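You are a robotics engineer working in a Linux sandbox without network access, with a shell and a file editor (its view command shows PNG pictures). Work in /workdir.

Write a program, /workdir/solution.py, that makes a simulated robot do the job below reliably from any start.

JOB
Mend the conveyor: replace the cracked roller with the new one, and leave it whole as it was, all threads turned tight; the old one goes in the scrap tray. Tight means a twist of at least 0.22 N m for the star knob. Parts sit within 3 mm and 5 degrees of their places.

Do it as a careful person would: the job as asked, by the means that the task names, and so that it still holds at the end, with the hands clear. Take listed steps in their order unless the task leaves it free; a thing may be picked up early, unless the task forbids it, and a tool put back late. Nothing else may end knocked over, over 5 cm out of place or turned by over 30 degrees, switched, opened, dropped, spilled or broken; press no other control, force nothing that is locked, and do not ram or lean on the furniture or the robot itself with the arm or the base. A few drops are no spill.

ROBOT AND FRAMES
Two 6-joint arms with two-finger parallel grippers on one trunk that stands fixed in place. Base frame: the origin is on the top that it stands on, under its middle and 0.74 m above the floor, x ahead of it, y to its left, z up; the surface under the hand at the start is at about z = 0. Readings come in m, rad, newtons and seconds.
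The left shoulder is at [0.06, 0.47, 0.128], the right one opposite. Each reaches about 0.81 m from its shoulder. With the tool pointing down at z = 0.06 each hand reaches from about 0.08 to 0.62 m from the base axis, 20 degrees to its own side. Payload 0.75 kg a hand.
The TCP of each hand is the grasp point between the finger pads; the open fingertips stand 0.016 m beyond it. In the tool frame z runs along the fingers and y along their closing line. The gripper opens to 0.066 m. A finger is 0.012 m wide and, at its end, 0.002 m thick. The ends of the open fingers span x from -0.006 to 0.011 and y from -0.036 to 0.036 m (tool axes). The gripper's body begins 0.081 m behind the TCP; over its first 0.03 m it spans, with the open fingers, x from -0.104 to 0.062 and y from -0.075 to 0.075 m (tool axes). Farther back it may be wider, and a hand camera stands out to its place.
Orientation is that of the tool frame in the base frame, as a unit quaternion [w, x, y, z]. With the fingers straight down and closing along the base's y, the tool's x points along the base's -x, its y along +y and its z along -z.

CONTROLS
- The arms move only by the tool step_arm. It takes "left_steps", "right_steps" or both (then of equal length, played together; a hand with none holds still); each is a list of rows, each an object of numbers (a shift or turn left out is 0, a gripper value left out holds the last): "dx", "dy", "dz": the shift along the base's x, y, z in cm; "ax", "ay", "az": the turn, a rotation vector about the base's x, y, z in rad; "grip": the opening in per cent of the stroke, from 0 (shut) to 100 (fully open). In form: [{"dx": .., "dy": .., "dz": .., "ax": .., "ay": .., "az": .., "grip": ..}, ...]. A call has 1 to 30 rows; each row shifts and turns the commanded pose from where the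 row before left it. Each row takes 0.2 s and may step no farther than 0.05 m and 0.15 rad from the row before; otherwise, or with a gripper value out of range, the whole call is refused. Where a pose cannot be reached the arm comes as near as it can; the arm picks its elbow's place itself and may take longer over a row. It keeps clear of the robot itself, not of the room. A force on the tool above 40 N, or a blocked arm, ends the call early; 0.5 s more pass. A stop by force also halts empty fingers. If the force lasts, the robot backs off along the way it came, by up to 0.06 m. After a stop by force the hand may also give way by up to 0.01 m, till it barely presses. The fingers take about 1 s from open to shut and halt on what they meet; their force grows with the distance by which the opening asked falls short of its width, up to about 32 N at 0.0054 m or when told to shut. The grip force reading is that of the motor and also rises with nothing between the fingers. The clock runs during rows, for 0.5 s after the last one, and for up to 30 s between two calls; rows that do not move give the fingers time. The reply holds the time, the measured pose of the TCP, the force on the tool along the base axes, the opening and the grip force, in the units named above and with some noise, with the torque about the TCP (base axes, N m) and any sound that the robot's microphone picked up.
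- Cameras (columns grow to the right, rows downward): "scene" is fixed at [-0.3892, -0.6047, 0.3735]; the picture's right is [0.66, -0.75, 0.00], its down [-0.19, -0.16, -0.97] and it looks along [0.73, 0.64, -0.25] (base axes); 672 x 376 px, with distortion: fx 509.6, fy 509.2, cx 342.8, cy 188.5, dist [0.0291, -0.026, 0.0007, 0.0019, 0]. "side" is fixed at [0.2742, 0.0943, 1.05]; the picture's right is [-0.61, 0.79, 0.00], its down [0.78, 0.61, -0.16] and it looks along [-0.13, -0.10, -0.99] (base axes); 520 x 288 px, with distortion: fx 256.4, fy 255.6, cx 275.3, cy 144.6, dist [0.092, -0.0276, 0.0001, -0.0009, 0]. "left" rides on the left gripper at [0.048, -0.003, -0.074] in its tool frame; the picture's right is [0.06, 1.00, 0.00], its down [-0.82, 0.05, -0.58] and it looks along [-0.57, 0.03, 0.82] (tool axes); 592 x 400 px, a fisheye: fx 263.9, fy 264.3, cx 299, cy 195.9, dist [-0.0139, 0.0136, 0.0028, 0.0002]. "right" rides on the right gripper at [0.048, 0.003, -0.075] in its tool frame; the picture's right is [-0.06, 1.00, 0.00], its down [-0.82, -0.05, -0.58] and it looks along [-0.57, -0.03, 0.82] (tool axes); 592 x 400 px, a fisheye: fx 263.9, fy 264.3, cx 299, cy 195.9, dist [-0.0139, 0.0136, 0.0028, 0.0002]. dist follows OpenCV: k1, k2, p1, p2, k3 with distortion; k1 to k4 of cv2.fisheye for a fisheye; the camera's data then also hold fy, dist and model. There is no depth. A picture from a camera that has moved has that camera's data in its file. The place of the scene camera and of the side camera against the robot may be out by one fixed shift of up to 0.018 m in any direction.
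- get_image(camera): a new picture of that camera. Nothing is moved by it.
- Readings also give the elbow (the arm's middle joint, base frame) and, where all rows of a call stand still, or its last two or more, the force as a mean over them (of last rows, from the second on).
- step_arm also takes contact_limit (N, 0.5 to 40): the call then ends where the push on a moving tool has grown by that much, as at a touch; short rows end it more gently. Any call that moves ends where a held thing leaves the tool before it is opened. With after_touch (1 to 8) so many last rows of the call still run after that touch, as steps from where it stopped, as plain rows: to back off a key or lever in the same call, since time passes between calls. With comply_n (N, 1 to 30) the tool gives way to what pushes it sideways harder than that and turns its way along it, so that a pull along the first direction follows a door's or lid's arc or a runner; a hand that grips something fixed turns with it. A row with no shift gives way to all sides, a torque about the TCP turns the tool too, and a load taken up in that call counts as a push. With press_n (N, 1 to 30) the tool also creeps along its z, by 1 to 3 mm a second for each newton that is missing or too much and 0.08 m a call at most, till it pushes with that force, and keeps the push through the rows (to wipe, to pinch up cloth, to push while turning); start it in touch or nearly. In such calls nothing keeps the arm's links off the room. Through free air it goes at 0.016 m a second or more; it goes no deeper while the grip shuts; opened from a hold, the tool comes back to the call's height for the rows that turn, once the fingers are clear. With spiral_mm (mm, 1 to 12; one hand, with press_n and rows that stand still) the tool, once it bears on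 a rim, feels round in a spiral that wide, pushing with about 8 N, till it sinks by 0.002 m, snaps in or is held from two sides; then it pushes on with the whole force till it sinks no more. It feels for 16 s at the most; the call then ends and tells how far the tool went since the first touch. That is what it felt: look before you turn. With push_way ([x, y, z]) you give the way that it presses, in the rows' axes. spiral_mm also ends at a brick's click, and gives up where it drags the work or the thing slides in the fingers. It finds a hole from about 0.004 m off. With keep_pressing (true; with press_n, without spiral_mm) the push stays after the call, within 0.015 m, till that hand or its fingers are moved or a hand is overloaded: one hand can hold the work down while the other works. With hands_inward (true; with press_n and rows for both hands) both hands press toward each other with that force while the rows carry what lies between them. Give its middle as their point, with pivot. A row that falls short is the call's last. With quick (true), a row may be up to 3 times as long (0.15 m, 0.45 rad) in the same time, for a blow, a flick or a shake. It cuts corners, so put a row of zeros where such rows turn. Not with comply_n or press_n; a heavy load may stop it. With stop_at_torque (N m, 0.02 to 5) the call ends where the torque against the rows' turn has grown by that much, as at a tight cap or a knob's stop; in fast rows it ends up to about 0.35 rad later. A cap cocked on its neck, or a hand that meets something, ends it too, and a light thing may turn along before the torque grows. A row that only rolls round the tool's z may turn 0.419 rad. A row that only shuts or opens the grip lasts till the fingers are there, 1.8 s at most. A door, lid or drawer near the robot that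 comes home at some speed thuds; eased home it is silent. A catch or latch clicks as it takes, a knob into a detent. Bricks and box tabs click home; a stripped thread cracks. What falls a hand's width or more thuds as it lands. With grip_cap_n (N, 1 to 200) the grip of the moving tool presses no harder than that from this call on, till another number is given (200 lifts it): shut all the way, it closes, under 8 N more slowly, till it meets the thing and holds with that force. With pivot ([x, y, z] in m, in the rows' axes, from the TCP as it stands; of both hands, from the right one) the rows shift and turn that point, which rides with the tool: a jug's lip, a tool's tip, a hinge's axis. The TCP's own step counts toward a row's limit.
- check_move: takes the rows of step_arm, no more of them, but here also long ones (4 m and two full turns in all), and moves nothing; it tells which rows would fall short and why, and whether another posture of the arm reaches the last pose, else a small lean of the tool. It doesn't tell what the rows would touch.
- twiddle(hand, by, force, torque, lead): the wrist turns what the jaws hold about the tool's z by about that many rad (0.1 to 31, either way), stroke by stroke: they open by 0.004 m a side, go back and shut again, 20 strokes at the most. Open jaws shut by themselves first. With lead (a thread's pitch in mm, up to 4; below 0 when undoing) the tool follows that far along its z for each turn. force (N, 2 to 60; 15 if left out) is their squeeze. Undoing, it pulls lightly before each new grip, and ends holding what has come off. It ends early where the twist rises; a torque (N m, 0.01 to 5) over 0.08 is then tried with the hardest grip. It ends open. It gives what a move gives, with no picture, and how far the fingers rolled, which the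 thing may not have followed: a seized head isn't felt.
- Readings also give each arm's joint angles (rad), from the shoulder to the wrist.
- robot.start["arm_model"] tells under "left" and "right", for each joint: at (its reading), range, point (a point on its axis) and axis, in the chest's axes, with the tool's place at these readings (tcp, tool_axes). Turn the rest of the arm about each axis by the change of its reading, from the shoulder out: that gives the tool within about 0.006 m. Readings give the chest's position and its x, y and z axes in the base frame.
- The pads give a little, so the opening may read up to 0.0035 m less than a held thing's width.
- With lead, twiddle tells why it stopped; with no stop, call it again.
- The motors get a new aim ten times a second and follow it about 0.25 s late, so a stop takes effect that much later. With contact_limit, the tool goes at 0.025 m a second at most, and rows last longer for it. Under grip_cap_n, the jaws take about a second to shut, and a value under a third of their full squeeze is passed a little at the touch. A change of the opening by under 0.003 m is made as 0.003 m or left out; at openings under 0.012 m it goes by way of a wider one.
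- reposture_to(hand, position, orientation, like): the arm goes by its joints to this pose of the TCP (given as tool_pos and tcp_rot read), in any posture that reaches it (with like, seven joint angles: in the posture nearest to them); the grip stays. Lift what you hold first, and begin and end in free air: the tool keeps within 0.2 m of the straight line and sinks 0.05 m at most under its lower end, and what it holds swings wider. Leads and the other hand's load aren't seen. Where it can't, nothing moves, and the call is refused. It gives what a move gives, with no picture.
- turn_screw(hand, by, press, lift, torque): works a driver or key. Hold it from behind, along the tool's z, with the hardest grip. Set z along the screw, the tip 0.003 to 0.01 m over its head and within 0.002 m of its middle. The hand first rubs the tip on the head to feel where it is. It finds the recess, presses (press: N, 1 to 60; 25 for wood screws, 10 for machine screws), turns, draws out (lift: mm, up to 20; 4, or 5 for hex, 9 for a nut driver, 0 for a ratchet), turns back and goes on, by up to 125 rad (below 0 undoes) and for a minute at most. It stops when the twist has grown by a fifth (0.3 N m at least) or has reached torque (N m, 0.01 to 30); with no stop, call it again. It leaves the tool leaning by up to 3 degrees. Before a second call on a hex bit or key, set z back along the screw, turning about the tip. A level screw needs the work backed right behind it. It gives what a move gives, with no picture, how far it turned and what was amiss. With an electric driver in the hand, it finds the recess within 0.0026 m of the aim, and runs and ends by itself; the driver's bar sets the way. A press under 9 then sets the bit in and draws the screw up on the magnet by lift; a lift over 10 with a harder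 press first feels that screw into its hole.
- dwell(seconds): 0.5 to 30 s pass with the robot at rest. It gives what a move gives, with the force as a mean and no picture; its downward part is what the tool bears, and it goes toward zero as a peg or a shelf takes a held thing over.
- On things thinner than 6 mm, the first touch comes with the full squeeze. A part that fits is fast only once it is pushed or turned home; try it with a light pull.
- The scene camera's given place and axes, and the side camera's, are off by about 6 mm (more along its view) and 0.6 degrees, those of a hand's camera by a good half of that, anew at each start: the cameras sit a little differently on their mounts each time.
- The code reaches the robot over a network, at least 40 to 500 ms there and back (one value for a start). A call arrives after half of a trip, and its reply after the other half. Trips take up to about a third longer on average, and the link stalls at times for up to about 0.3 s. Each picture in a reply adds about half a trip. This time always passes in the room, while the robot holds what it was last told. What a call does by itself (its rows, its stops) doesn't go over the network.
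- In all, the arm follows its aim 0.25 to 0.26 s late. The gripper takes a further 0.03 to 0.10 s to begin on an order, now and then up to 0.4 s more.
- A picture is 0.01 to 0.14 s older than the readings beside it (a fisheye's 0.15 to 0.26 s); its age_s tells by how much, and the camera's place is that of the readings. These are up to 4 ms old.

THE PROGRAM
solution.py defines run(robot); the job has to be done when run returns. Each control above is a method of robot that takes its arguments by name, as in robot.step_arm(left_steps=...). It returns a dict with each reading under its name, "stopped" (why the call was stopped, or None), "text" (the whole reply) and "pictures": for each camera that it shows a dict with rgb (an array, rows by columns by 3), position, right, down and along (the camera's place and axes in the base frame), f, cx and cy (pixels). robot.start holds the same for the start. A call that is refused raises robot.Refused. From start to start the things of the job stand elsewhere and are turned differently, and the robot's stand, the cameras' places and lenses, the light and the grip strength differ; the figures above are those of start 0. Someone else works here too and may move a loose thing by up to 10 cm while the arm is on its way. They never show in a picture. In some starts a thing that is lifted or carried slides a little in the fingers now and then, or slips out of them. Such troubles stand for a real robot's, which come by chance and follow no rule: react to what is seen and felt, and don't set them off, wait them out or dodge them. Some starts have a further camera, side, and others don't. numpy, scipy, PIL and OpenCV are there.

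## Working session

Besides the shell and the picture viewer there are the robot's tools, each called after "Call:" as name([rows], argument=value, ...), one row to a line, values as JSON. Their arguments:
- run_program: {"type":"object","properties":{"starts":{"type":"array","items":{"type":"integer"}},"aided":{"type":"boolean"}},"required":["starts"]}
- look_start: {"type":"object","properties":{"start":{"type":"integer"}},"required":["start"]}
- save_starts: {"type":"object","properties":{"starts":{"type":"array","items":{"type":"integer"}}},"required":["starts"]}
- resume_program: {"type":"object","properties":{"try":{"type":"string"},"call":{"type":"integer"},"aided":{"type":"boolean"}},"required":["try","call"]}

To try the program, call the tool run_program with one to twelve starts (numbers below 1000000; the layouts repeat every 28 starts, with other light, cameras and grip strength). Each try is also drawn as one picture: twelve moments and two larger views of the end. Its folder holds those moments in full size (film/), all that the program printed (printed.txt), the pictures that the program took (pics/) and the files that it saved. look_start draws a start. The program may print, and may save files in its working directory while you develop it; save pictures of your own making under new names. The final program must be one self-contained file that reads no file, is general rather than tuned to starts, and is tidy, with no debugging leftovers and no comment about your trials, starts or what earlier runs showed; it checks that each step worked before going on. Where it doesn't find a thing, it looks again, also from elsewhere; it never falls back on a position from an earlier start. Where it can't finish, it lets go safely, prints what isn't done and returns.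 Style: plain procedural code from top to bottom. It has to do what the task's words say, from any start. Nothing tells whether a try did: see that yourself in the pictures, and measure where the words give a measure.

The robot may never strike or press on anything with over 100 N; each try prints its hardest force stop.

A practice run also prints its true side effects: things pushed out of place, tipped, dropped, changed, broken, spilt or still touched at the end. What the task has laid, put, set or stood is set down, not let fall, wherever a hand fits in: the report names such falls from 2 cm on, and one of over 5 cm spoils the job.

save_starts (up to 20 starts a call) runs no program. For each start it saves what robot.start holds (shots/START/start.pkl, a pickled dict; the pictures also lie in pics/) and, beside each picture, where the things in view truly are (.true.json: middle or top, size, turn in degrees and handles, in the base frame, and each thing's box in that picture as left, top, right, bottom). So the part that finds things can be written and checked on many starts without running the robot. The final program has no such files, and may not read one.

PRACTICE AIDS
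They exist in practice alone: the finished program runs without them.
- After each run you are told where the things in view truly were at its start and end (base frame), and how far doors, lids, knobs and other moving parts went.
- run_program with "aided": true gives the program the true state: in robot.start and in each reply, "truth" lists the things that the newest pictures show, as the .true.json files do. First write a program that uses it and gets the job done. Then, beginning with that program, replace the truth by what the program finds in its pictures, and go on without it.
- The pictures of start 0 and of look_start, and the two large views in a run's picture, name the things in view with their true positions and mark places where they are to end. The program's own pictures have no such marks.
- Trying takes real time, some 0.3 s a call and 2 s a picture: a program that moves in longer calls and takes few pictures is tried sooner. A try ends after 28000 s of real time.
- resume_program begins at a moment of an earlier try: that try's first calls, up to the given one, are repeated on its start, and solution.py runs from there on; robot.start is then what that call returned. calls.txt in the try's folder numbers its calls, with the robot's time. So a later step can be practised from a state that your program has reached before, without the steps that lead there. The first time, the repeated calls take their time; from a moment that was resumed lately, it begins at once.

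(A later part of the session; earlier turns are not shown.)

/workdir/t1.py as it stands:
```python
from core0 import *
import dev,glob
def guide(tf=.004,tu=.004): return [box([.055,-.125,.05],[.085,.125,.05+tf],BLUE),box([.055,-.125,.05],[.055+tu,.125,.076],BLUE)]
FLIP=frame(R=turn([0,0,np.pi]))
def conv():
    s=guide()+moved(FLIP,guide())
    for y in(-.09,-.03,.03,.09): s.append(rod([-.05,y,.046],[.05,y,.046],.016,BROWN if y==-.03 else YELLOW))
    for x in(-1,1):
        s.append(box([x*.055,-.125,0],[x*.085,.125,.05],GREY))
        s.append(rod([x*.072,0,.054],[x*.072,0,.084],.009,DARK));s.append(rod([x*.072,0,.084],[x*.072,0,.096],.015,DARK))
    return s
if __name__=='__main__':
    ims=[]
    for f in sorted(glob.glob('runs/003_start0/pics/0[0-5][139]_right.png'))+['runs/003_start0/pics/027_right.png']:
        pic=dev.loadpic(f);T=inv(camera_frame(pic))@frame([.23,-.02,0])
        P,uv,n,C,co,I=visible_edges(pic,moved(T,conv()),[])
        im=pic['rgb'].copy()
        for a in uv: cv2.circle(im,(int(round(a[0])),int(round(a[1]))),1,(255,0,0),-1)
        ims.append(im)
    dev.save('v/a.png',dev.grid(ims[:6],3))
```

View /workdir/v/a.png

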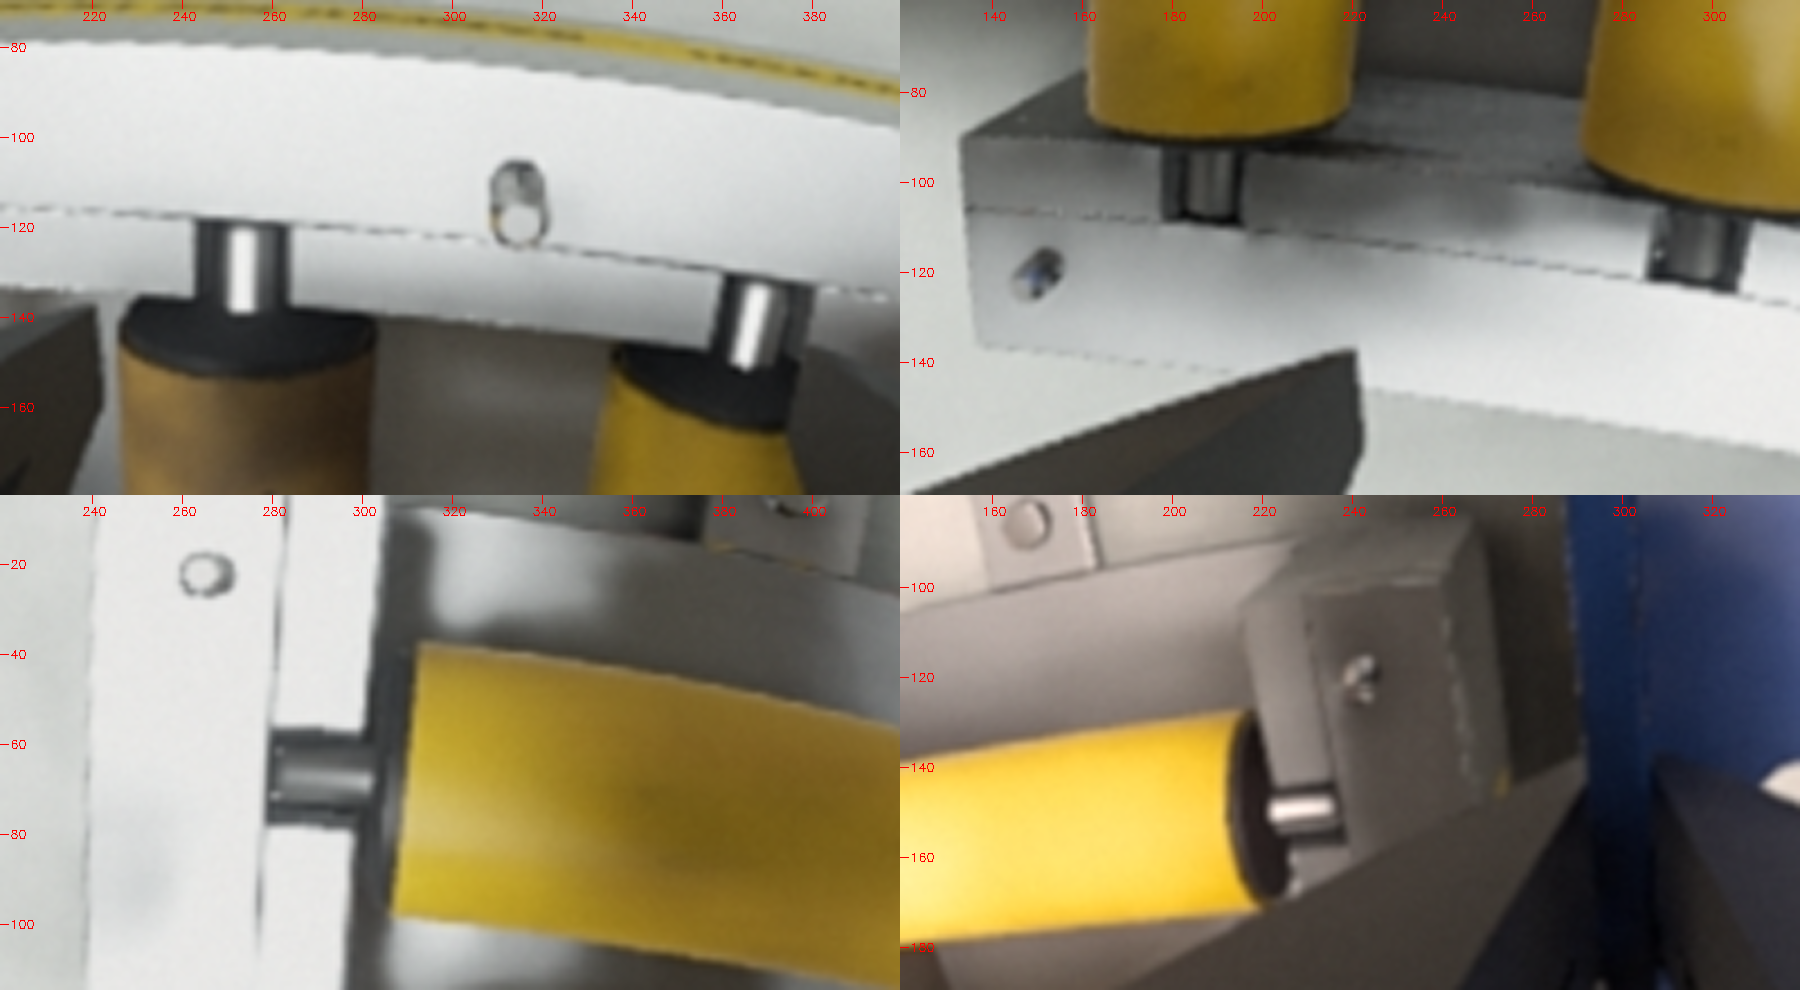

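```bash
cd /workdir && ls && ls runs && cat core0.py
```

```text
core0.py
dev.py
e1.py
e2.py
e3.py
e4.py
e5.py
e6.py
e7.py
e8.py
e9.py
explib.py
fits.pkl
kin0.py
mont.py
mot0.py
mounts.pkl
pics
runs
shots
solution.py
start0
t1.py
t2.py
t3.py
t4.py
t5.py
t6.py
tab.py
tab2.py
v
wrap.py
003_start0
004_start1
005_start0
006_start0
006_start2
007_start0
008_start0
009_start0
010_start0
011_start0
import numpy as np, cv2
from scipy.spatial.transform import Rotation
from scipy.ndimage import map_coordinates

def turn(v): return Rotation.from_rotvec(v).as_matrix()
def turn_of(R): return Rotation.from_matrix(R).as_rotvec()
def frame(p=(0,0,0),R=np.eye(3)):
    T=np.eye(4);T[:3,:3]=R;T[:3,3]=p;return T
def inv(T): return frame(-T[:3,:3].T@T[:3,3],T[:3,:3].T)
def put(T,P): return np.asarray(P)@T[:3,:3].T+T[:3,3]
def unit(v): return v/np.maximum(np.linalg.norm(v,axis=-1,keepdims=True),1e-12)
def camera_frame(pic):
    U,_,V=np.linalg.svd(np.column_stack([pic['right'],pic['down'],pic['along']]))
    return frame(pic['position'],U@V)
def project(pic,P):
    x,y,z=P[...,0],P[...,1],P[...,2]
    k=pic.get('dist',np.zeros(5))
    if pic.get('model')=='fisheye':
        r=np.maximum(np.hypot(x,y),1e-9);a=np.arctan2(r,z);b=a*a
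        s=a*(1+b*(k[0]+b*(k[1]+b*(k[2]+b*k[3]))))/r
        u,v=x*s,y*s
    else:
        z=np.maximum(z,1e-3);x,y=x/z,y/z;b=np.minimum(x*x+y*y,2.)
        s=1+b*(k[0]+b*(k[1]+b*k[4]))
        u=x*s+2*k[2]*x*y+k[3]*(b+2*x*x);v=y*s+k[2]*(b+2*y*y)+2*k[3]*x*y
    return np.stack([u*pic['f']+pic['cx'],v*pic.get('fy',pic['f'])+pic['cy']],-1)
def rays(pic,uv):
    scale=np.array([pic['f'],pic.get('fy',pic['f'])]);mid=np.array([pic['cx'],pic['cy']])
    want=(np.asarray(uv,float)-mid)/scale;g=want.copy()
    for _ in range(5):
        if pic.get('model')=='fisheye':
            a=np.maximum(np.linalg.norm(g,axis=-1,keepdims=True),1e-9)
            d=np.concatenate([g*np.sin(a)/a,np.cos(a)],-1)
        else: d=unit(np.concatenate([g,np.ones_like(g[...,:1])],-1))
        g=g+want-(project(pic,d)-mid)/scale
    return d
NONE,GREY,BLUE,YELLOW,BROWN,DARK,RED,HAND=range(8)
def box(lo,hi,c):
    lo,hi=np.array(lo,float),np.array(hi,float)
    return ('box',frame((lo+hi)/2),abs(hi-lo)/2,c)
def rod(a,b,r,c):
    a,b=np.array(a,float),np.array(b,float)
    R=Rotation.align_vectors([unit(b-a)],[[0,0,1]])[0].as_matrix()
    return ('rod',frame((a+b)/2,R),np.array([r,r,np.linalg.norm(b-a)/2]),c)
def moved(T,solids): return [(k,T@F,h,c) for k,F,h,c in solids]
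def cast(solids,D):
    depth=np.full(len(D),np.inf);colour=np.full(len(D),NONE)
    for k,F,h,c in solids:
        o=-F[:3,:3].T@F[:3,3];d=D@F[:3,:3];d=np.where(abs(d)<1e-9,1e-9,d)
        a,b=(-h-o)/d,(h-o)/d
        near,far=np.minimum(a,b),np.maximum(a,b)
        if k=='box': t0,t1=near.max(1),far.min(1)
        else:
            A=d[:,0]**2+d[:,1]**2;B=d[:,:2]@o[:2];q=B*B-A*(o[:2]@o[:2]-h[0]**2)
            s=np.sqrt(np.maximum(q,0))
            t0=np.where(q>0,np.maximum((-B-s)/A,near[:,2]),np.inf);t1=np.minimum((-B+s)/A,far[:,2])
        hit=(t0<t1)&(t0>0)&(t0<depth)
        depth[hit]=t0[hit];colour[hit]=c
    return depth,colour
def outline(solids,gap=0.003):
    P,Tn,C,I=[],[],[],[]
    for idx,(k,F,h,c) in enumerate(solids):
        p,t=[],[]
        def line(mid,axis):
            n=max(1,int(2*h[axis]/gap));s=((np.arange(n)+.5)/n*2-1)*h[axis];e=np.eye(3)[axis]
            p.append(mid+s[:,None]*e);t.append(np.tile(e,(n,1)))
        if k=='box':
            for axis in range(3):
                for a in(-1,1):
                    for b in(-1,1): line(np.roll([0,a,b],axis)*h,axis)
        else:
            o=-F[:3,:3].T@F[:3,3];far=np.hypot(o[0],o[1])
            if far>h[0]*1.02:
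                for s in(-1,1):
                    a=np.arctan2(o[1],o[0])+s*np.arccos(h[0]/far);line(np.array([np.cos(a),np.sin(a),0])*h,2)
            a=np.linspace(0,2*np.pi,max(8,int(2*np.pi*h[0]/gap)),endpoint=False)
            for s in(-1,1):
                p.append(np.column_stack([np.cos(a),np.sin(a),s+0*a])*h);t.append(np.column_stack([-np.sin(a),np.cos(a),0*a]))
        p=np.vstack(p);P.append(put(F,p));Tn.append(np.vstack(t)@F[:3,:3].T);C.append(np.full(len(p),c));I.append(np.full(len(p),idx))
    return np.vstack(P),np.vstack(Tn),np.concatenate(C),np.concatenate(I)
def sample(img,uv):
    uv=uv.astype(np.float32)
    if uv.ndim==2: return cv2.remap(img,uv[:,None,0],uv[:,None,1],cv2.INTER_LINEAR,borderMode=cv2.BORDER_REPLICATE)[:,0]
    return cv2.remap(img,uv[...,0],uv[...,1],cv2.INTER_LINEAR,borderMode=cv2.BORDER_REPLICATE)
def visible_edges(pic,solids,others,gap=0.003,m=3.):
    P,T,C,I=outline(solids,gap)
    uv=project(pic,P);t=unit(project(pic,P+1e-4*T)-uv);n=np.column_stack([-t[:,1],t[:,0]])
    H,W=pic['rgb'].shape[:2]
    ok=(uv[:,0]>4)&(uv[:,0]<W-5)&(uv[:,1]>4)&(uv[:,1]<H-5)&(P[:,2]>0.005)
    if pic.get('model')=='fisheye': ok&=np.hypot(uv[:,0]-W/2,uv[:,1]-H/2)<W/2-10
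    P,C,uv,n,I=P[ok],C[ok],uv[ok],n[ok],I[ok]
    al=solids+others
    d,_=cast(al,unit(P));ok=d>np.linalg.norm(P,axis=1)-0.0008
    P,C,uv,n,I=P[ok],C[ok],uv[ok],n[ok],I[ok]
    c=[cast(al,rays(pic,uv+s*n))[1] for s in(-m,-.3,.3,m)]
    flip=c[2]==C
    n[~flip]*=-1
    ci,ci2,co,co2=[np.where(flip,c[a],c[b]) for a,b in((2,1),(3,0),(1,2),(0,3))]
    ok=(ci==C)&(ci2==C)&(co!=C)&(co2!=C)&(co!=HAND)&(co2!=HAND)
    return P[ok],uv[ok],n[ok],C[ok],co[ok],I[ok]

FINGER=np.array([[16.87,18.63,-23.06],[8.88,.58,17.48],[-.67,-.08,15.73],[-27.17,7.29,-56.73]])/1000
def prepare(pic):
    rgb=pic['rgb'].astype(np.float32);top=rgb.max(2)
    px=rgb[::3,::3].reshape(-1,3);hi=px.max(1)
    grey=px[(hi>60)&(hi<250)&(px.min(1)>.72*hi)]
    gain=1/np.median(grey/grey.mean(1,keepdims=True),0) if len(grey)>50 else np.ones(3)
    pic['level']=level=float(np.percentile(top,80))
    pic['img']=cv2.GaussianBlur(rgb*gain.astype(np.float32),(0,0),.5)
    pic['T']=camera_frame(pic)
    return pic
def ramp(x,a,b): return np.clip((x-a)/(b-a),0,1)
def colours(pic,rgb):
    r,g,b=rgb[...,0],rgb[...,1],rgb[...,2]
    out=np.zeros(rgb.shape[:-1]+(8,),np.float32)
    warm=(np.minimum(r,g)-b)/(np.minimum(r,g)+b+30)
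    red=(r-g)/(r+g+30)
    out[...,BLUE]=ramp((b-r)/(b+r+30),.04,.2)
    out[...,YELLOW]=ramp(warm,.08,.4)*ramp(red,.25,.15)
    out[...,BROWN]=ramp((r-b)/(r+b+30),.08,.3)*ramp(red,.3,.2)
    out[...,RED]=ramp(red,.15,.35)
    out[...,DARK]=ramp(rgb.max(-1)/pic['level'],.6,.3)*(1-out[...,[BLUE,BROWN,RED]].max(-1))
    return out
def hand_mask(pic,mount,gap):
    H,W=pic['rgb'].shape[:2];mask=np.zeros((H,W),np.uint8)
    K=np.vstack([[.035,.15,-.04],[.03,.045,-.037],[.026,.012,-.04],FINGER,[-.03,.008,-.08],[-.03,.1,-.12]])
    for side in(-1,1):
        P=(K+[0,gap/2,0])*[1,side,1]
        P=np.vstack([np.linspace(a,b,8) for a,b in zip(P,P[1:])])
        uv=project(pic,put(inv(mount),P))
        uv=np.vstack([uv,[W/2+side*W,2*H]])
        cv2.fillPoly(mask,[np.round(uv).astype(np.int32)],1)
        Q=(FINGER+[0,gap/2,0])*[1,side,1]
        Q=np.vstack([Q[0]+.45*(Q[0]-Q[1]),Q[1:]]);Q=np.vstack([np.linspace(a,b,8) for a,b in zip(Q,Q[1:])])
        cv2.fillPoly(mask,[np.round(project(pic,put(inv(mount),Q))).astype(np.int32)],1)
    yy,xx=np.mgrid[:H,:W];mask[np.hypot(xx-pic['cx'],yy-pic['cy'])>W/2-6]=1
    return cv2.dilate(mask,np.ones((7,7),np.uint8))
def unmasked(pic,uv):
    if 'mask' not in pic: return np.ones(uv.shape[:-1],bool)
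    return sample(pic['mask'],uv)==0
def seek(pic,uv,n,cin,cout,reach):
    s=np.arange(-reach-3,reach+3.01,.5);at=uv[:,None]+s[None,:,None]*n[:,None]
    t=np.column_stack([-n[:,1],n[:,0]])[:,None]
    rgb=(sample(pic['img'],at+t)+sample(pic['img'],at)+sample(pic['img'],at-t))/3
    c=colours(pic,rgb);i=np.arange(len(uv))
    d=c[i,:,cin]-c[i,:,cout]
    k=len(s)-12
    step=sum(d[:,6+a:6+a+k]-d[:,6-a:6-a+k] for a in(1,2,4,6))/4
    step=step*ramp(c[i,:,cin][:,11:11+k],.1,.5)*unmasked(pic,at[:,6:6+k])
    j=(step*(1-.25*(s[6:-6]/reach)**2)).argmax(1);q=step[i,j]
    win=j[:,None]+np.arange(13);seg=rgb[i[:,None],win]
    way=seg[:,-2:].mean(1)-seg[:,:2].mean(1)
    slope=np.maximum((np.diff(seg,axis=1)*way[:,None]).sum(2),0)**2
    off=(slope*(s[win][:,:-1]+.25)).sum(1)/(slope.sum(1)+1e-9)
    return uv+off[:,None]*n,ramp(q,.12,.35)
def nudge(x,pivot): 
    R=turn(x[3:]);return frame(pivot+x[:3]-R@pivot,R)
def fit(pic,T,solids,others=(),sig=(.01,.05),reaches=(12,6,3,2),pivot=None,use=(BLUE,YELLOW,BROWN),axes=np.eye(3),gap=.003):
    """T: body in camera frame"""
    pivot=T[:3,3] if pivot is None else pivot
    sig=np.repeat(sig,3) if len(sig)==2 else np.array(sig)
    B=np.kron(np.eye(2),axes)*sig
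    x=np.zeros(6);info=dict(n=0,share=0,rms=9,sd=np.ones(6))
    for reach in reaches:
        N=nudge(B@x,pivot)
        P,uv,n,ci,co,I=visible_edges(pic,moved(N@T,solids),list(others),gap)
        ok=np.isin(ci,use)&unmasked(pic,uv)
        if ok.sum()<8: break
        P,uv,n,ci,co,I=put(inv(N),P[ok]),uv[ok],n[ok],ci[ok],co[ok],I[ok]
        seen,w=seek(pic,uv,n,ci,co,reach)
        def res(x): return ((project(pic,put(nudge(B@x,pivot),P))-seen)*n).sum(1)
        for scale in np.array([.5,.35,.25,.2,.2])*reach:
            r=res(x);J=np.column_stack([(res(x+e)-r)/1e-3 for e in np.eye(6)*1e-3])
            u=w/(1+(r/scale)**2)**2/max(1.,scale)**2/2
            A=J.T@(J*u[:,None])+np.eye(6)
            x=x-np.linalg.solve(A,J.T@(u*r)+x)
        r=res(x);good=(w>.3)&(abs(r)<1.2)
        info=dict(n=int(good.sum()),share=good.mean(),rms=np.sqrt(np.mean(r[good]**2)) if good.any() else 9,sd=np.sqrt(np.diag(np.linalg.inv(A)))*sig,seen=seen,good=good,uv=uv,r=r,I=I,P=P,nrm=n,w=w)
    return nudge(B@x,pivot)@T,info
def slide(pic,T,solids,others=(),span=.14,use=(BLUE,YELLOW,BROWN)):
    P,uv,n,ci,co,I=visible_edges(pic,moved(T,solids),list(others),.005)
    ok=np.isin(ci,use);P,n,ci=P[ok],n[ok],ci[ok]
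    if len(P)<8: return T
    maps=cv2.GaussianBlur(colours(pic,pic['img']),(0,0),2.)
    H,W=maps.shape[:2];best=(-1,T)
    def at(uv): return maps[np.clip(uv[:,1],0,H-1).astype(int),np.clip(uv[:,0],0,W-1).astype(int),ci]
    for a in np.arange(-span,span+1e-6,.014):
        for b in np.arange(-span,span+1e-6,.014):
            N=frame(R=turn([a,b,0]));uv=project(pic,put(N,P))
            s=((at(uv+4*n)-at(uv-4*n))*unmasked(pic,uv)).sum()*(1-.15*(a*a+b*b)/span**2)
            if s>best[0]: best=(s,N@T)
    return best[1]
```

```bash
cd /workdir && cat kin0.py mot0.py wrap.py
```

```text
JOINTS=[0,1,3,4,5,6]
def forward(model,q):
    T=frame(model['chest']);axes=[];points=[]
    for j,a in zip(JOINTS,q):
        w=unit(np.array(model['axis'][j]));p=np.array(model['point'][j])
        axes.append(T[:3,:3]@w);points.append(put(T,p))
        R=turn(w*(a-model['at'][j]));T=T@frame(p-R@p,R)
    U,_,V=np.linalg.svd(np.array(model['tool_axes']).T)
    T=T@frame(model['tcp'],U@V)
    J=np.array([np.r_[np.cross(w,T[:3,3]-p),w] for w,p in zip(axes,points)]).T
    return T,J
def apart(A,B): return np.r_[B[:3,3]-A[:3,3],turn_of(B[:3,:3]@A[:3,:3].T)]

from types import SimpleNamespace
HANDS=('left','right')
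PLAY=np.array([2.5,13.,7.5,4.,4.,2.])/1000
DOWN=np.diag([-1.,1.,-1.])
S=SimpleNamespace()
ARM={}
def note(*a): print(len(getattr(S.robot,'calls',[])),round(S.reply['time'],1),*a,file=S.out,flush=True)
def mm(v): return np.round(np.array(v)*1000,1).tolist()
def deg(v): return np.round(np.degrees(v),2).tolist()
def down(p,yaw=0.): return frame(p,turn([0,0,yaw])@DOWN)
def raised(T,dz): return frame([0,0,dz])@T
def heard(reply):
    S.reply=reply
    for h in HANDS:
        a=ARM[h];q=np.array(reply[h+'_joint angles'])[JOINTS];p=np.array(reply[h+'_tool_pos'])
        T,J=forward(a.model,q)
        a.q=q+np.linalg.lstsq(np.vstack([J[:3]*5,np.eye(6)]),np.r_[(p-T[:3,3])*5,np.zeros(6)],rcond=None)[0]
        a.read,a.J=forward(a.model,a.q)
        a.gap=reply[h+'_finger_gap'];a.force=np.array(reply[h+'_contact_force'])
        a.torque=a.J.T@np.r_[a.force,reply[h+'_ft_torque']]
    return reply
def pose(h):
    a=ARM[h];return frame(a.read[:3,3]+a.shift,a.tilt@a.read[:3,:3])
def joints_for(h,T):
    a=ARM[h];want=frame(T[:3,3]-a.shift,a.tilt.T@T[:3,:3]);q=a.q.copy()
    d=apart(a.read,want);n=1+int(max(np.linalg.norm(d[:3])/.04,np.linalg.norm(d[3:])/.2))
    for s in list(np.arange(1,n+1)/n)+[1,1]:
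        F,J=forward(a.model,q);before=q
        q=q+np.linalg.solve(J.T@J+1e-6*np.eye(6),J.T@apart(F,frame(a.read[:3,3]+s*d[:3],turn(s*d[3:])@a.read[:3,:3])))
    return q,(np.linalg.lstsq(J,d,rcond=None)[0] if n>1 else q-a.q)
def send(h,aim,step=.03,hold=1,grip=None,**options):
    a=ARM[h];d=apart(forward(a.model,a.aim)[0],forward(a.model,aim)[0])
    n=1+int(max(np.linalg.norm(d[:3])/step,np.linalg.norm(d[3:])/min(.14,step*6)))
    row=dict(zip(('dx','dy','dz','ax','ay','az'),map(float,np.r_[d[:3]*100,d[3:]]/n)))
    if grip is not None: row['grip']=float(np.clip(grip/.066*100,0,100))
    rows=[row]*n+[dict(dx=0.)]*hold
    a.aim=aim
    for i in range(0,len(rows),30):
        r=heard(S.robot.step_arm(**{h+'_steps':rows[i:i+30]},**options))
        if r['stopped']:
            note('STOP',r['stopped']);resync(h);return False
    return True
def resync(h):
    a=ARM[h];a.aim=a.q+a.mid
def move(h,T,learn=True,dead=.0007,**options):
    a=ARM[h];q,way=joints_for(h,T);q0=a.q
    s=np.sign(way)*(abs(way)>dead*np.array([1,1,1,2,2,2]))
    ok=send(h,q+a.mid+s*a.play,**options)
    if ok and learn:
        miss=q-a.q
        big=abs(q-q0)>.03
        a.mid=a.mid+np.where(big,.5,.4)*miss*abs(s)
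        a.play=np.clip(a.play+np.where(big,0,.25)*miss*s,.4*PLAY,1.7*PLAY)
    S.log.append((h,q0,q,s,a.q,a.aim,a.mid,a.play,a.torque))
    return ok
def settle(h,T,tol=.0006,atol=.004,tries=8):
    for i in range(tries):
        d=apart(pose(h),T)
        if np.linalg.norm(d[:3])<tol and np.linalg.norm(d[3:])<atol: break
        move(h,T,step=.015)
    d=apart(pose(h),T)
    note('settle',h,i,mm(d[:3]),deg(d[3:]))
def rest(h):
    a=ARM[h];send(h,a.q+a.mid,hold=0)
def jaws(h,gap,**o):
    return heard(S.robot.step_arm(**{h+'_steps':[dict(grip=float(np.clip(gap/.066*100,0,100)))]},**o))
def picture(h):
    pic=prepare(dict(S.robot.get_image(camera=h)['pictures'][h]))
    if h in HANDS: pic['mask']=hand_mask(pic,ARM[h].mount,ARM[h].gap)
    return pic
def finger_points(gap):
    P,Tn=[],[]
    for side in(-1,1):
        K=(FINGER+[0,gap/2,0])*[1,side,1]
        for A,B,(a,b,n) in zip(K,K[1:],((.15,.93,12),(.3,.7,3),(.05,.85,14))):
            P.append(A+np.linspace(a,b,n)[:,None]*(B-A));Tn.append(np.tile(unit(B-A)*-side,(n,1)))
    return np.vstack(P),np.vstack(Tn)
def find_mount(pic,given,gap):
    P,Tn=finger_points(gap);sig=np.array([.004]*3+[.005]*3);x=np.zeros(6);i=np.arange(len(P))
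    g=pic['rgb'].astype(np.float32).max(2);ref=np.percentile(g,75)
    def mount(x): return frame(given[:3,3]+(x*sig)[:3],turn((x*sig)[3:])@given[:3,:3])
    def at(x,P=P): return project(pic,put(inv(mount(x)),P))
    for reach in(30,20,10,5,3):
        uv=at(x);t=unit(at(x,P+1e-4*Tn)-uv);n=np.column_stack([-t[:,1],t[:,0]])
        s=np.arange(-reach-4,reach+4.01,.5);prof=sample(g,uv[:,None]+s[None,:,None]*n[:,None])
        out,ins=prof[:,:-8],prof[:,8:]
        d=np.log((out+15)/(ins+15))*ramp(ins/ref,.8,.5)*ramp(out/ref,.4,.7)
        win=np.clip(d.argmax(1)[:,None]+4+np.arange(-6,7),0,len(s)-1)
        slope=np.maximum(-np.diff(prof[i[:,None],win]),0)**2
        seen=uv+((slope*(s[win][:,:-1]+.25)).sum(1)/(slope.sum(1)+1e-9))[:,None]*n
        def res(x): return ((at(x)-seen)*n).sum(1)
        for _ in range(5):
            r=res(x);J=np.column_stack([(res(x+e)-r)/1e-3 for e in np.eye(6)*1e-3])
            u=(d.max(1)>.2)/(1+(6*r/reach)**2)*4
            x=x-np.linalg.solve(J.T@(J*u[:,None])+np.eye(6),J.T@(u*r)+x)
    return mount(x),np.mean(abs(res(x))<.7)
def begin(robot):
    S.robot=robot;S.out=open('o.txt','w');S.log=[]
    for h in HANDS:
        ARM[h]=SimpleNamespace(model=dict(robot.start['arm_model'][h],chest=robot.start['chest position']),shift=np.zeros(3),tilt=np.eye(3),mid=np.zeros(6),play=PLAY.copy())
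    heard(robot.start)
    for h in HANDS:
        a=ARM[h];a.aim=a.q.copy();pic=robot.start['pictures'][h]
        a.given=inv(a.read)@camera_frame(pic)
        a.mount,share=find_mount(pic,a.given,a.gap);note('mount',h,mm(a.mount[:3,3]),share)
def correct(h,solids,wide=False):
    a=ARM[h];pic=picture(h)
    read=pic['T']@inv(a.given)
    T=inv(frame(read[:3,3]+a.shift,a.tilt@read[:3,:3])@a.mount)@S.conveyor
    if wide: T=slide(pic,T,solids)
    T,info=fit(pic,T,solids,pivot=inv(a.mount)[:3,3],sig=(.01,.05) if wide else (.003,.015))
    true=S.conveyor@inv(T)@inv(a.mount)
    if info['share']>.5:
        a.shift=true[:3,3]-read[:3,3];a.tilt=true[:3,:3]@read[:3,:3].T
    note('correct',h,info['n'],round(info['share'],2),mm(a.shift),deg(turn_of(a.tilt)),'at',mm(put(inv(S.conveyor),true[:3,3])),'stale',mm(read[:3,3]-a.read[:3,3]))
    return pic
FLIP=frame(R=turn([0,0,np.pi]))
GUIDE=[box([.055,-.125,.05],[.085,.125,.054],BLUE),box([.055,-.125,.05],[.059,.125,.076],BLUE)]
def conveyor(guides=(-1,1),knobs=(-1,1),slots={-.09:YELLOW,-.03:BROWN,.03:YELLOW,.09:YELLOW}):
    s=[]
    for x in(-1,1):
        s.append(box([x*.055,-.125,0],[x*.085,.125,.05],GREY))
        if x in guides: s+=GUIDE if x>0 else moved(FLIP,GUIDE)
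        if x in knobs: s+=[rod([x*.072,0,.054],[x*.072,0,.084],.009,DARK),rod([x*.072,0,.084],[x*.072,0,.096],.015,DARK)]
    for y,c in slots.items(): s.append(rod([-.0502,y,.046],[.0502,y,.046],.0159,c))
    return s
def truth(name,r=None): return [t for t in (r or S.robot.get_image(camera='scene'))['truth'] if t['name']==name]

import pickle as _pk, glob as _glob, os as _os, time as _time
from PIL import Image as _Im
RESUME=None
class _Rec:
    def __init__(s,robot):
        s.robot=robot;s.Refused=robot.Refused;s.calls=[];s.old=[];s.start=robot.start;s.t0=_time.time();s.live=True
        if RESUME:
            d=_pk.load(open(f'/workdir/runs/{RESUME[0]}/rec.pkl','rb'));s.start=d['start'];s.old=d['calls'][:RESUME[1]]
    def __getattr__(s,name):
        def call(**kw):
            k=len(s.calls)
            if k<len(s.old):
                n,okw,r,files=s.old[k];assert n==name,(k,n,name)
                s.calls.append((n,okw,r,files))
                if isinstance(r,str): raise s.Refused(r)
                r=dict(r);r['pictures']={c:dict(p,rgb=np.array(_Im.open(files[c]).convert('RGB'))) for c,p in r.get('pictures',{}).items()}
                return r
            try: r=getattr(s.robot,name)(**kw)
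            except s.Refused as e:
                s.calls.append((name,kw,str(e),{}));raise
            files={c:_os.path.abspath(max(_glob.glob(f'pics/*_{c}.png'),key=lambda f:int(f[5:].split('_')[0]))) for c in r.get('pictures',{})}
            s.calls.append((name,kw,dict(r,pictures={c:{a:b for a,b in p.items() if a!='rgb'} for c,p in r.get('pictures',{}).items()}),files))
            return r
        return call
_run=run
def run(robot):
    r=_Rec(robot)
    try: _run(r)
    finally:
        _pk.dump(dict(start=r.start,calls=r.calls),open('rec.pkl','wb'))
        print('real seconds',round(_time.time()-r.t0),'cpu',round(_time.process_time()),'calls',len(r.calls),'pictures',sum(len(c[3]) for c in r.calls))
```

```bash
cd /workdir && cat e8.py e9.py dev.py mont.py t4.py
```

```text
def rolls(h,a):
    n=int(np.ceil(abs(a)/.41));v=forward(ARM[h].model,ARM[h].aim)[0][:3,2]*a/n
    ARM[h].aim=ARM[h].aim+np.array([0,0,0,0,0,a*np.sign(ARM[h].J[3:,5]@ARM[h].read[:3,2])])
    return [dict(ax=v[0],ay=v[1],az=v[2])]*n
def play(h,rows,**o):
    r=heard(S.robot.step_arm(**{h+'_steps':rows},**o))
    if r['stopped']: note('STOP',r['stopped']);resync(h)
    return r
def st(h,tag): 
    a=ARM[h];r=S.reply
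    note(tag,mm(put(inv(S.conveyor),pose(h)[:3,3])),'tilt',deg(pose(h)[:2,2]),'q6',round(a.q[5],3),'gap',mm(a.gap),r[h+'_grasp_force'],'F',a.force,r[h+'_ft_torque'],r.get('sound',''))
def yaw_of(T): return np.arctan2(-T[1,0],-T[0,0])
def run(robot):
    begin(robot)
    C=np.array([.23,-.02,0]);S.conveyor=frame(C);h='right';a=ARM[h]
    move('left',down([.28,.25,.25]))
    move(h,down(C+[-.05,0,.2]));settle(h,down(C+[-.05,0,.16]),.003,.02);rest(h)
    correct(h,conveyor(),True)
    settle(h,down(C+[-.072,0,.097]));rest(h)
    play(h,rolls(h,2.6-a.q[5]));st(h,'back')
    for k in range(16):
        settle(h,down(C+[-.072,0,.097+k*.0008],yaw_of(pose(h))),.001,.01)
        jaws(h,.02);st(h,'shut')
        play(h,rolls(h,-5.03));st(h,'turned')
        if k>=5:
            z=pose(h)[2,3];T=pose(h)
            move(h,raised(T,.004),learn=False);st(h,'pull')
            if pose(h)[2,3]-z>.0028: break
        play(h,[dict(grip=65)]+rolls(h,5.03))
    T=pose(h);robot.get_image(camera=h)
    move(h,raised(T,.03),step=.005,contact_limit=15);st(h,'up');robot.get_image(camera=h);note(truth('star knob')[-1])
    play(h,rolls(h,1.3-a.q[5]))
    move(h,down(C+[-.06,-.1,.16],0));rest(h);picture(h)
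    move('left',down(C+[-.07,.07,.12],-1.57));rest('left')
    picture('left')
def rolls(h,a):
    n=int(np.ceil(abs(a)/.41));v=forward(ARM[h].model,ARM[h].aim)[0][:3,2]*a/n
    ARM[h].aim=ARM[h].aim+np.array([0,0,0,0,0,a*np.sign(ARM[h].J[3:,5]@ARM[h].read[:3,2])])
    return [dict(ax=v[0],ay=v[1],az=v[2])]*n
def play(h,rows,**o):
    r=heard(S.robot.step_arm(**{h+'_steps':rows},**o))
    if r['stopped']: note('STOP',r['stopped']);resync(h)
    return r
def st(h,tag): 
    a=ARM[h];r=S.reply
    note(tag,mm(put(inv(S.conveyor),pose(h)[:3,3])),'tilt',deg(pose(h)[:2,2]),'q6',round(a.q[5],3),'gap',mm(a.gap),r[h+'_grasp_force'],'F',a.force,r[h+'_ft_torque'],r.get('sound',''))
def yaw_of(T): return np.arctan2(-T[1,0],-T[0,0])
def run(robot):
    begin(robot)
    C=np.array([.23,-.02,0]);S.conveyor=frame(C);h='right';a=ARM[h]
    move('left',down([.28,.25,.25]))
    move(h,down(C+[-.05,0,.2]));settle(h,down(C+[-.05,0,.16]),.003,.02);rest(h)
    correct(h,conveyor(),True)
    settle(h,down(C+[-.072,0,.097]));rest(h)
    play(h,rolls(h,2.6-a.q[5]));st(h,'back')
    for k in range(16):
        settle(h,down(C+[-.072,0,.097+k*.0008],yaw_of(pose(h))),.001,.01)
        jaws(h,.02);st(h,'shut')
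        play(h,rolls(h,-5.03));st(h,'turned')
        if k>=5:
            z=pose(h)[2,3];T=pose(h)
            move(h,raised(T,.004),learn=False);st(h,'pull')
            if pose(h)[2,3]-z>.0028: break
        play(h,[dict(grip=65)]+rolls(h,5.03))
    T=pose(h);robot.get_image(camera=h)
    move(h,raised(T,.03),step=.005,contact_limit=15);st(h,'up');robot.get_image(camera=h);note(truth('star knob')[-1])
    play(h,rolls(h,1.3-a.q[5]))
    move(h,down(C+[-.06,-.1,.16],0));rest(h);picture(h)
    move('left',down(C+[-.07,.07,.12],-1.57));rest('left')
    picture('left')
    move('left',down([.25,.25,.2],-1.0))
    K=np.array([.07,-.18,0])
    move(h,down(K+[0,0,.12]));settle(h,down(K+[0,0,.055]),.002,.01);st(h,'over table');picture(h)
    for z in (.05,.047,.044,.041,.038):
        move(h,down(K+[0,0,z]),learn=False);st(h,'lower %g'%z)
        if pose(h)[2,3]>z+.002: break
    jaws(h,.05);st(h,'opened');move(h,down(K+[0,0,.1]));rest(h);picture(h);note(truth('star knob'))
    jaws(h,.02)
    move(h,down(C+[-.057,0,.14],np.pi/2));settle(h,down(C+[-.057,0,.11],np.pi/2));rest(h)
    correct(h,conveyor(knobs=(1,)))
    settle(h,down(C+[-.057,0,.09],np.pi/2));settle(h,down(C+[-.057,0,.079],np.pi/2));rest(h);correct(h,conveyor(knobs=(1,)))
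    jaws(h,0);st(h,'gripped');correct(h,conveyor(knobs=(1,)))
    for z in(.083,.087,.092,.1):
        move(h,down(C+[-.057,0,z],np.pi/2),learn=False,contact_limit=15);st(h,'lift')
    picture(h);note(truth('side guide'))
    move(h,down(C+[-.057,0,.14],np.pi/2));move(h,down(C+[-.11,-.12,.14],np.pi/2));st(h,'away');picture(h);note(truth('side guide'))
    l='left'
    move(l,down(C+[-.03,.14,.17],-np.pi/2));rest(l);picture(l)
    move(h,down([.07,-.25,.2],np.pi/2))
    move(l,down(C+[-.04,.06,.10],-np.pi/2));rest(l);picture(l)
    move(l,down(C+[-.04,.0,.12],0));move(l,down(C+[-.05,.0,.09],0));rest(l);picture(l)
    move(l,down(C+[-.05,.0,.13],0));
    move(l,down(C+[-.05,.03,.13],-np.pi+.1));move(l,down(C+[-.06,.03,.095],-np.pi+.1));rest(l);picture(l)
"""offline helpers"""
import json, numpy as np, cv2, pickle
from PIL import Image
def loadpic(f):
    f=f.replace('.png','').replace('.json','')
    d=json.load(open(f+'.json'))
    for k in ('position','right','down','along','dist'): d[k]=np.array(d[k],float)
    d['rgb']=np.array(Image.open(f+'.png').convert('RGB'))
    return d
def zoom(img,box,s):
    x0,y0,x1,y1=box
    return cv2.resize(img[y0:y1,x0:x1],None,fx=s,fy=s,interpolation=cv2.INTER_CUBIC)
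def gam(img,g=0.6): return (255*(img/255.)**g).astype(np.uint8)
def save(f,img): Image.fromarray(img).save(f)
def grid(ims,cols):
    h=max(i.shape[0] for i in ims);w=max(i.shape[1] for i in ims)
    W=np.zeros((h*((len(ims)+cols-1)//cols),w*cols,3),np.uint8)
    for k,i in enumerate(ims): W[h*(k//cols):h*(k//cols)+i.shape[0],w*(k%cols):w*(k%cols)+i.shape[1]]=i
    return W
def ticks(img,box,s,st=20):
    z=zoom(img,box,s).copy()
    for x in range((box[0]//st+1)*st,box[2],st):
        X=int((x-box[0]+.5)*s); cv2.line(z,(X,0),(X,8),(255,0,0),1); cv2.putText(z,str(x),(X-10,20),0,.4,(255,0,0),1)
    for y in range((box[1]//st+1)*st,box[3],st):
        Y=int((y-box[1]+.5)*s); cv2.line(z,(0,Y),(8,Y),(255,0,0),1); cv2.putText(z,str(y),(10,Y+4),0,.4,(255,0,0),1)
    return z
import sys
from PIL import Image, ImageDraw
import os
def mont(files,out,cols=2,scale=1.0,crop=None):
    ims=[]
    for f in files:
        im=Image.open(f).convert('RGB')
        if crop: im=im.crop(crop)
        im=im.resize((int(im.width*scale),int(im.height*scale)),Image.LANCZOS)
        ImageDraw.Draw(im).text((4,4),os.path.basename(f),fill=(255,0,0))
        ims.append(im)
    w=max(i.width for i in ims);h=max(i.height for i in ims)
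    W=Image.new('RGB',(w*cols,h*((len(ims)+cols-1)//cols)))
    for i,im in enumerate(ims): W.paste(im,(w*(i%cols),h*(i//cols)))
    W.save(out)
if __name__=='__main__':
    mont(sys.argv[4:],sys.argv[1],int(sys.argv[2]),float(sys.argv[3]))
from core0 import *
import dev,glob,pickle,time
from t1 import conv
G,m,M0=pickle.load(open('mounts.pkl','rb'))
def mount(s,h): return frame(M0[h][:3,3]+m[s,h][:3],turn(m[s,h][3:])@M0[h][:3,:3])
def draw(pic,info):
    im=pic['rgb'].copy()
    if 'mask' in pic: im[pic['mask']>0]=im[pic['mask']>0]//2+np.array([0,40,0],np.uint8)
    if 'uv' in info:
        for a,g in zip(info['uv'],info['good']): cv2.circle(im,(int(round(a[0])),int(round(a[1]))),1,(0,255,0) if g else (255,0,0),-1)
    return im
if __name__=='__main__':
    ims=[];M=mount(0,'right');out=[]
    for f in sorted(glob.glob('runs/003_start0/pics/*_right.png')):
        t=time.time()
        pic=prepare(dev.loadpic(f));pic['mask']=hand_mask(pic,M,.0661)
        read=pic['T']@inv(M0['right']);W=frame([.23,-.02,0])
        T=inv(read@M)@W
        T=slide(pic,T,conv())
        T,info=fit(pic,T,conv(),pivot=inv(M)[:3,3])
        true=W@inv(T)@inv(M)
        print(f[-13:],info['n'],round(info['share'],2),round(info['rms'],2),'dp',((true[:3,3]-read[:3,3])*1000).round(1),'dR',np.degrees(turn_of(true[:3,:3]@read[:3,:3].T)).round(2),(info['sd']*1000).round(2),round(time.time()-t,2))
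        ims.append(draw(pic,info));out.append((f,T))
    pickle.dump(out,open('fits.pkl','wb'))
    dev.save('v/a.png',dev.grid(ims,3))
```

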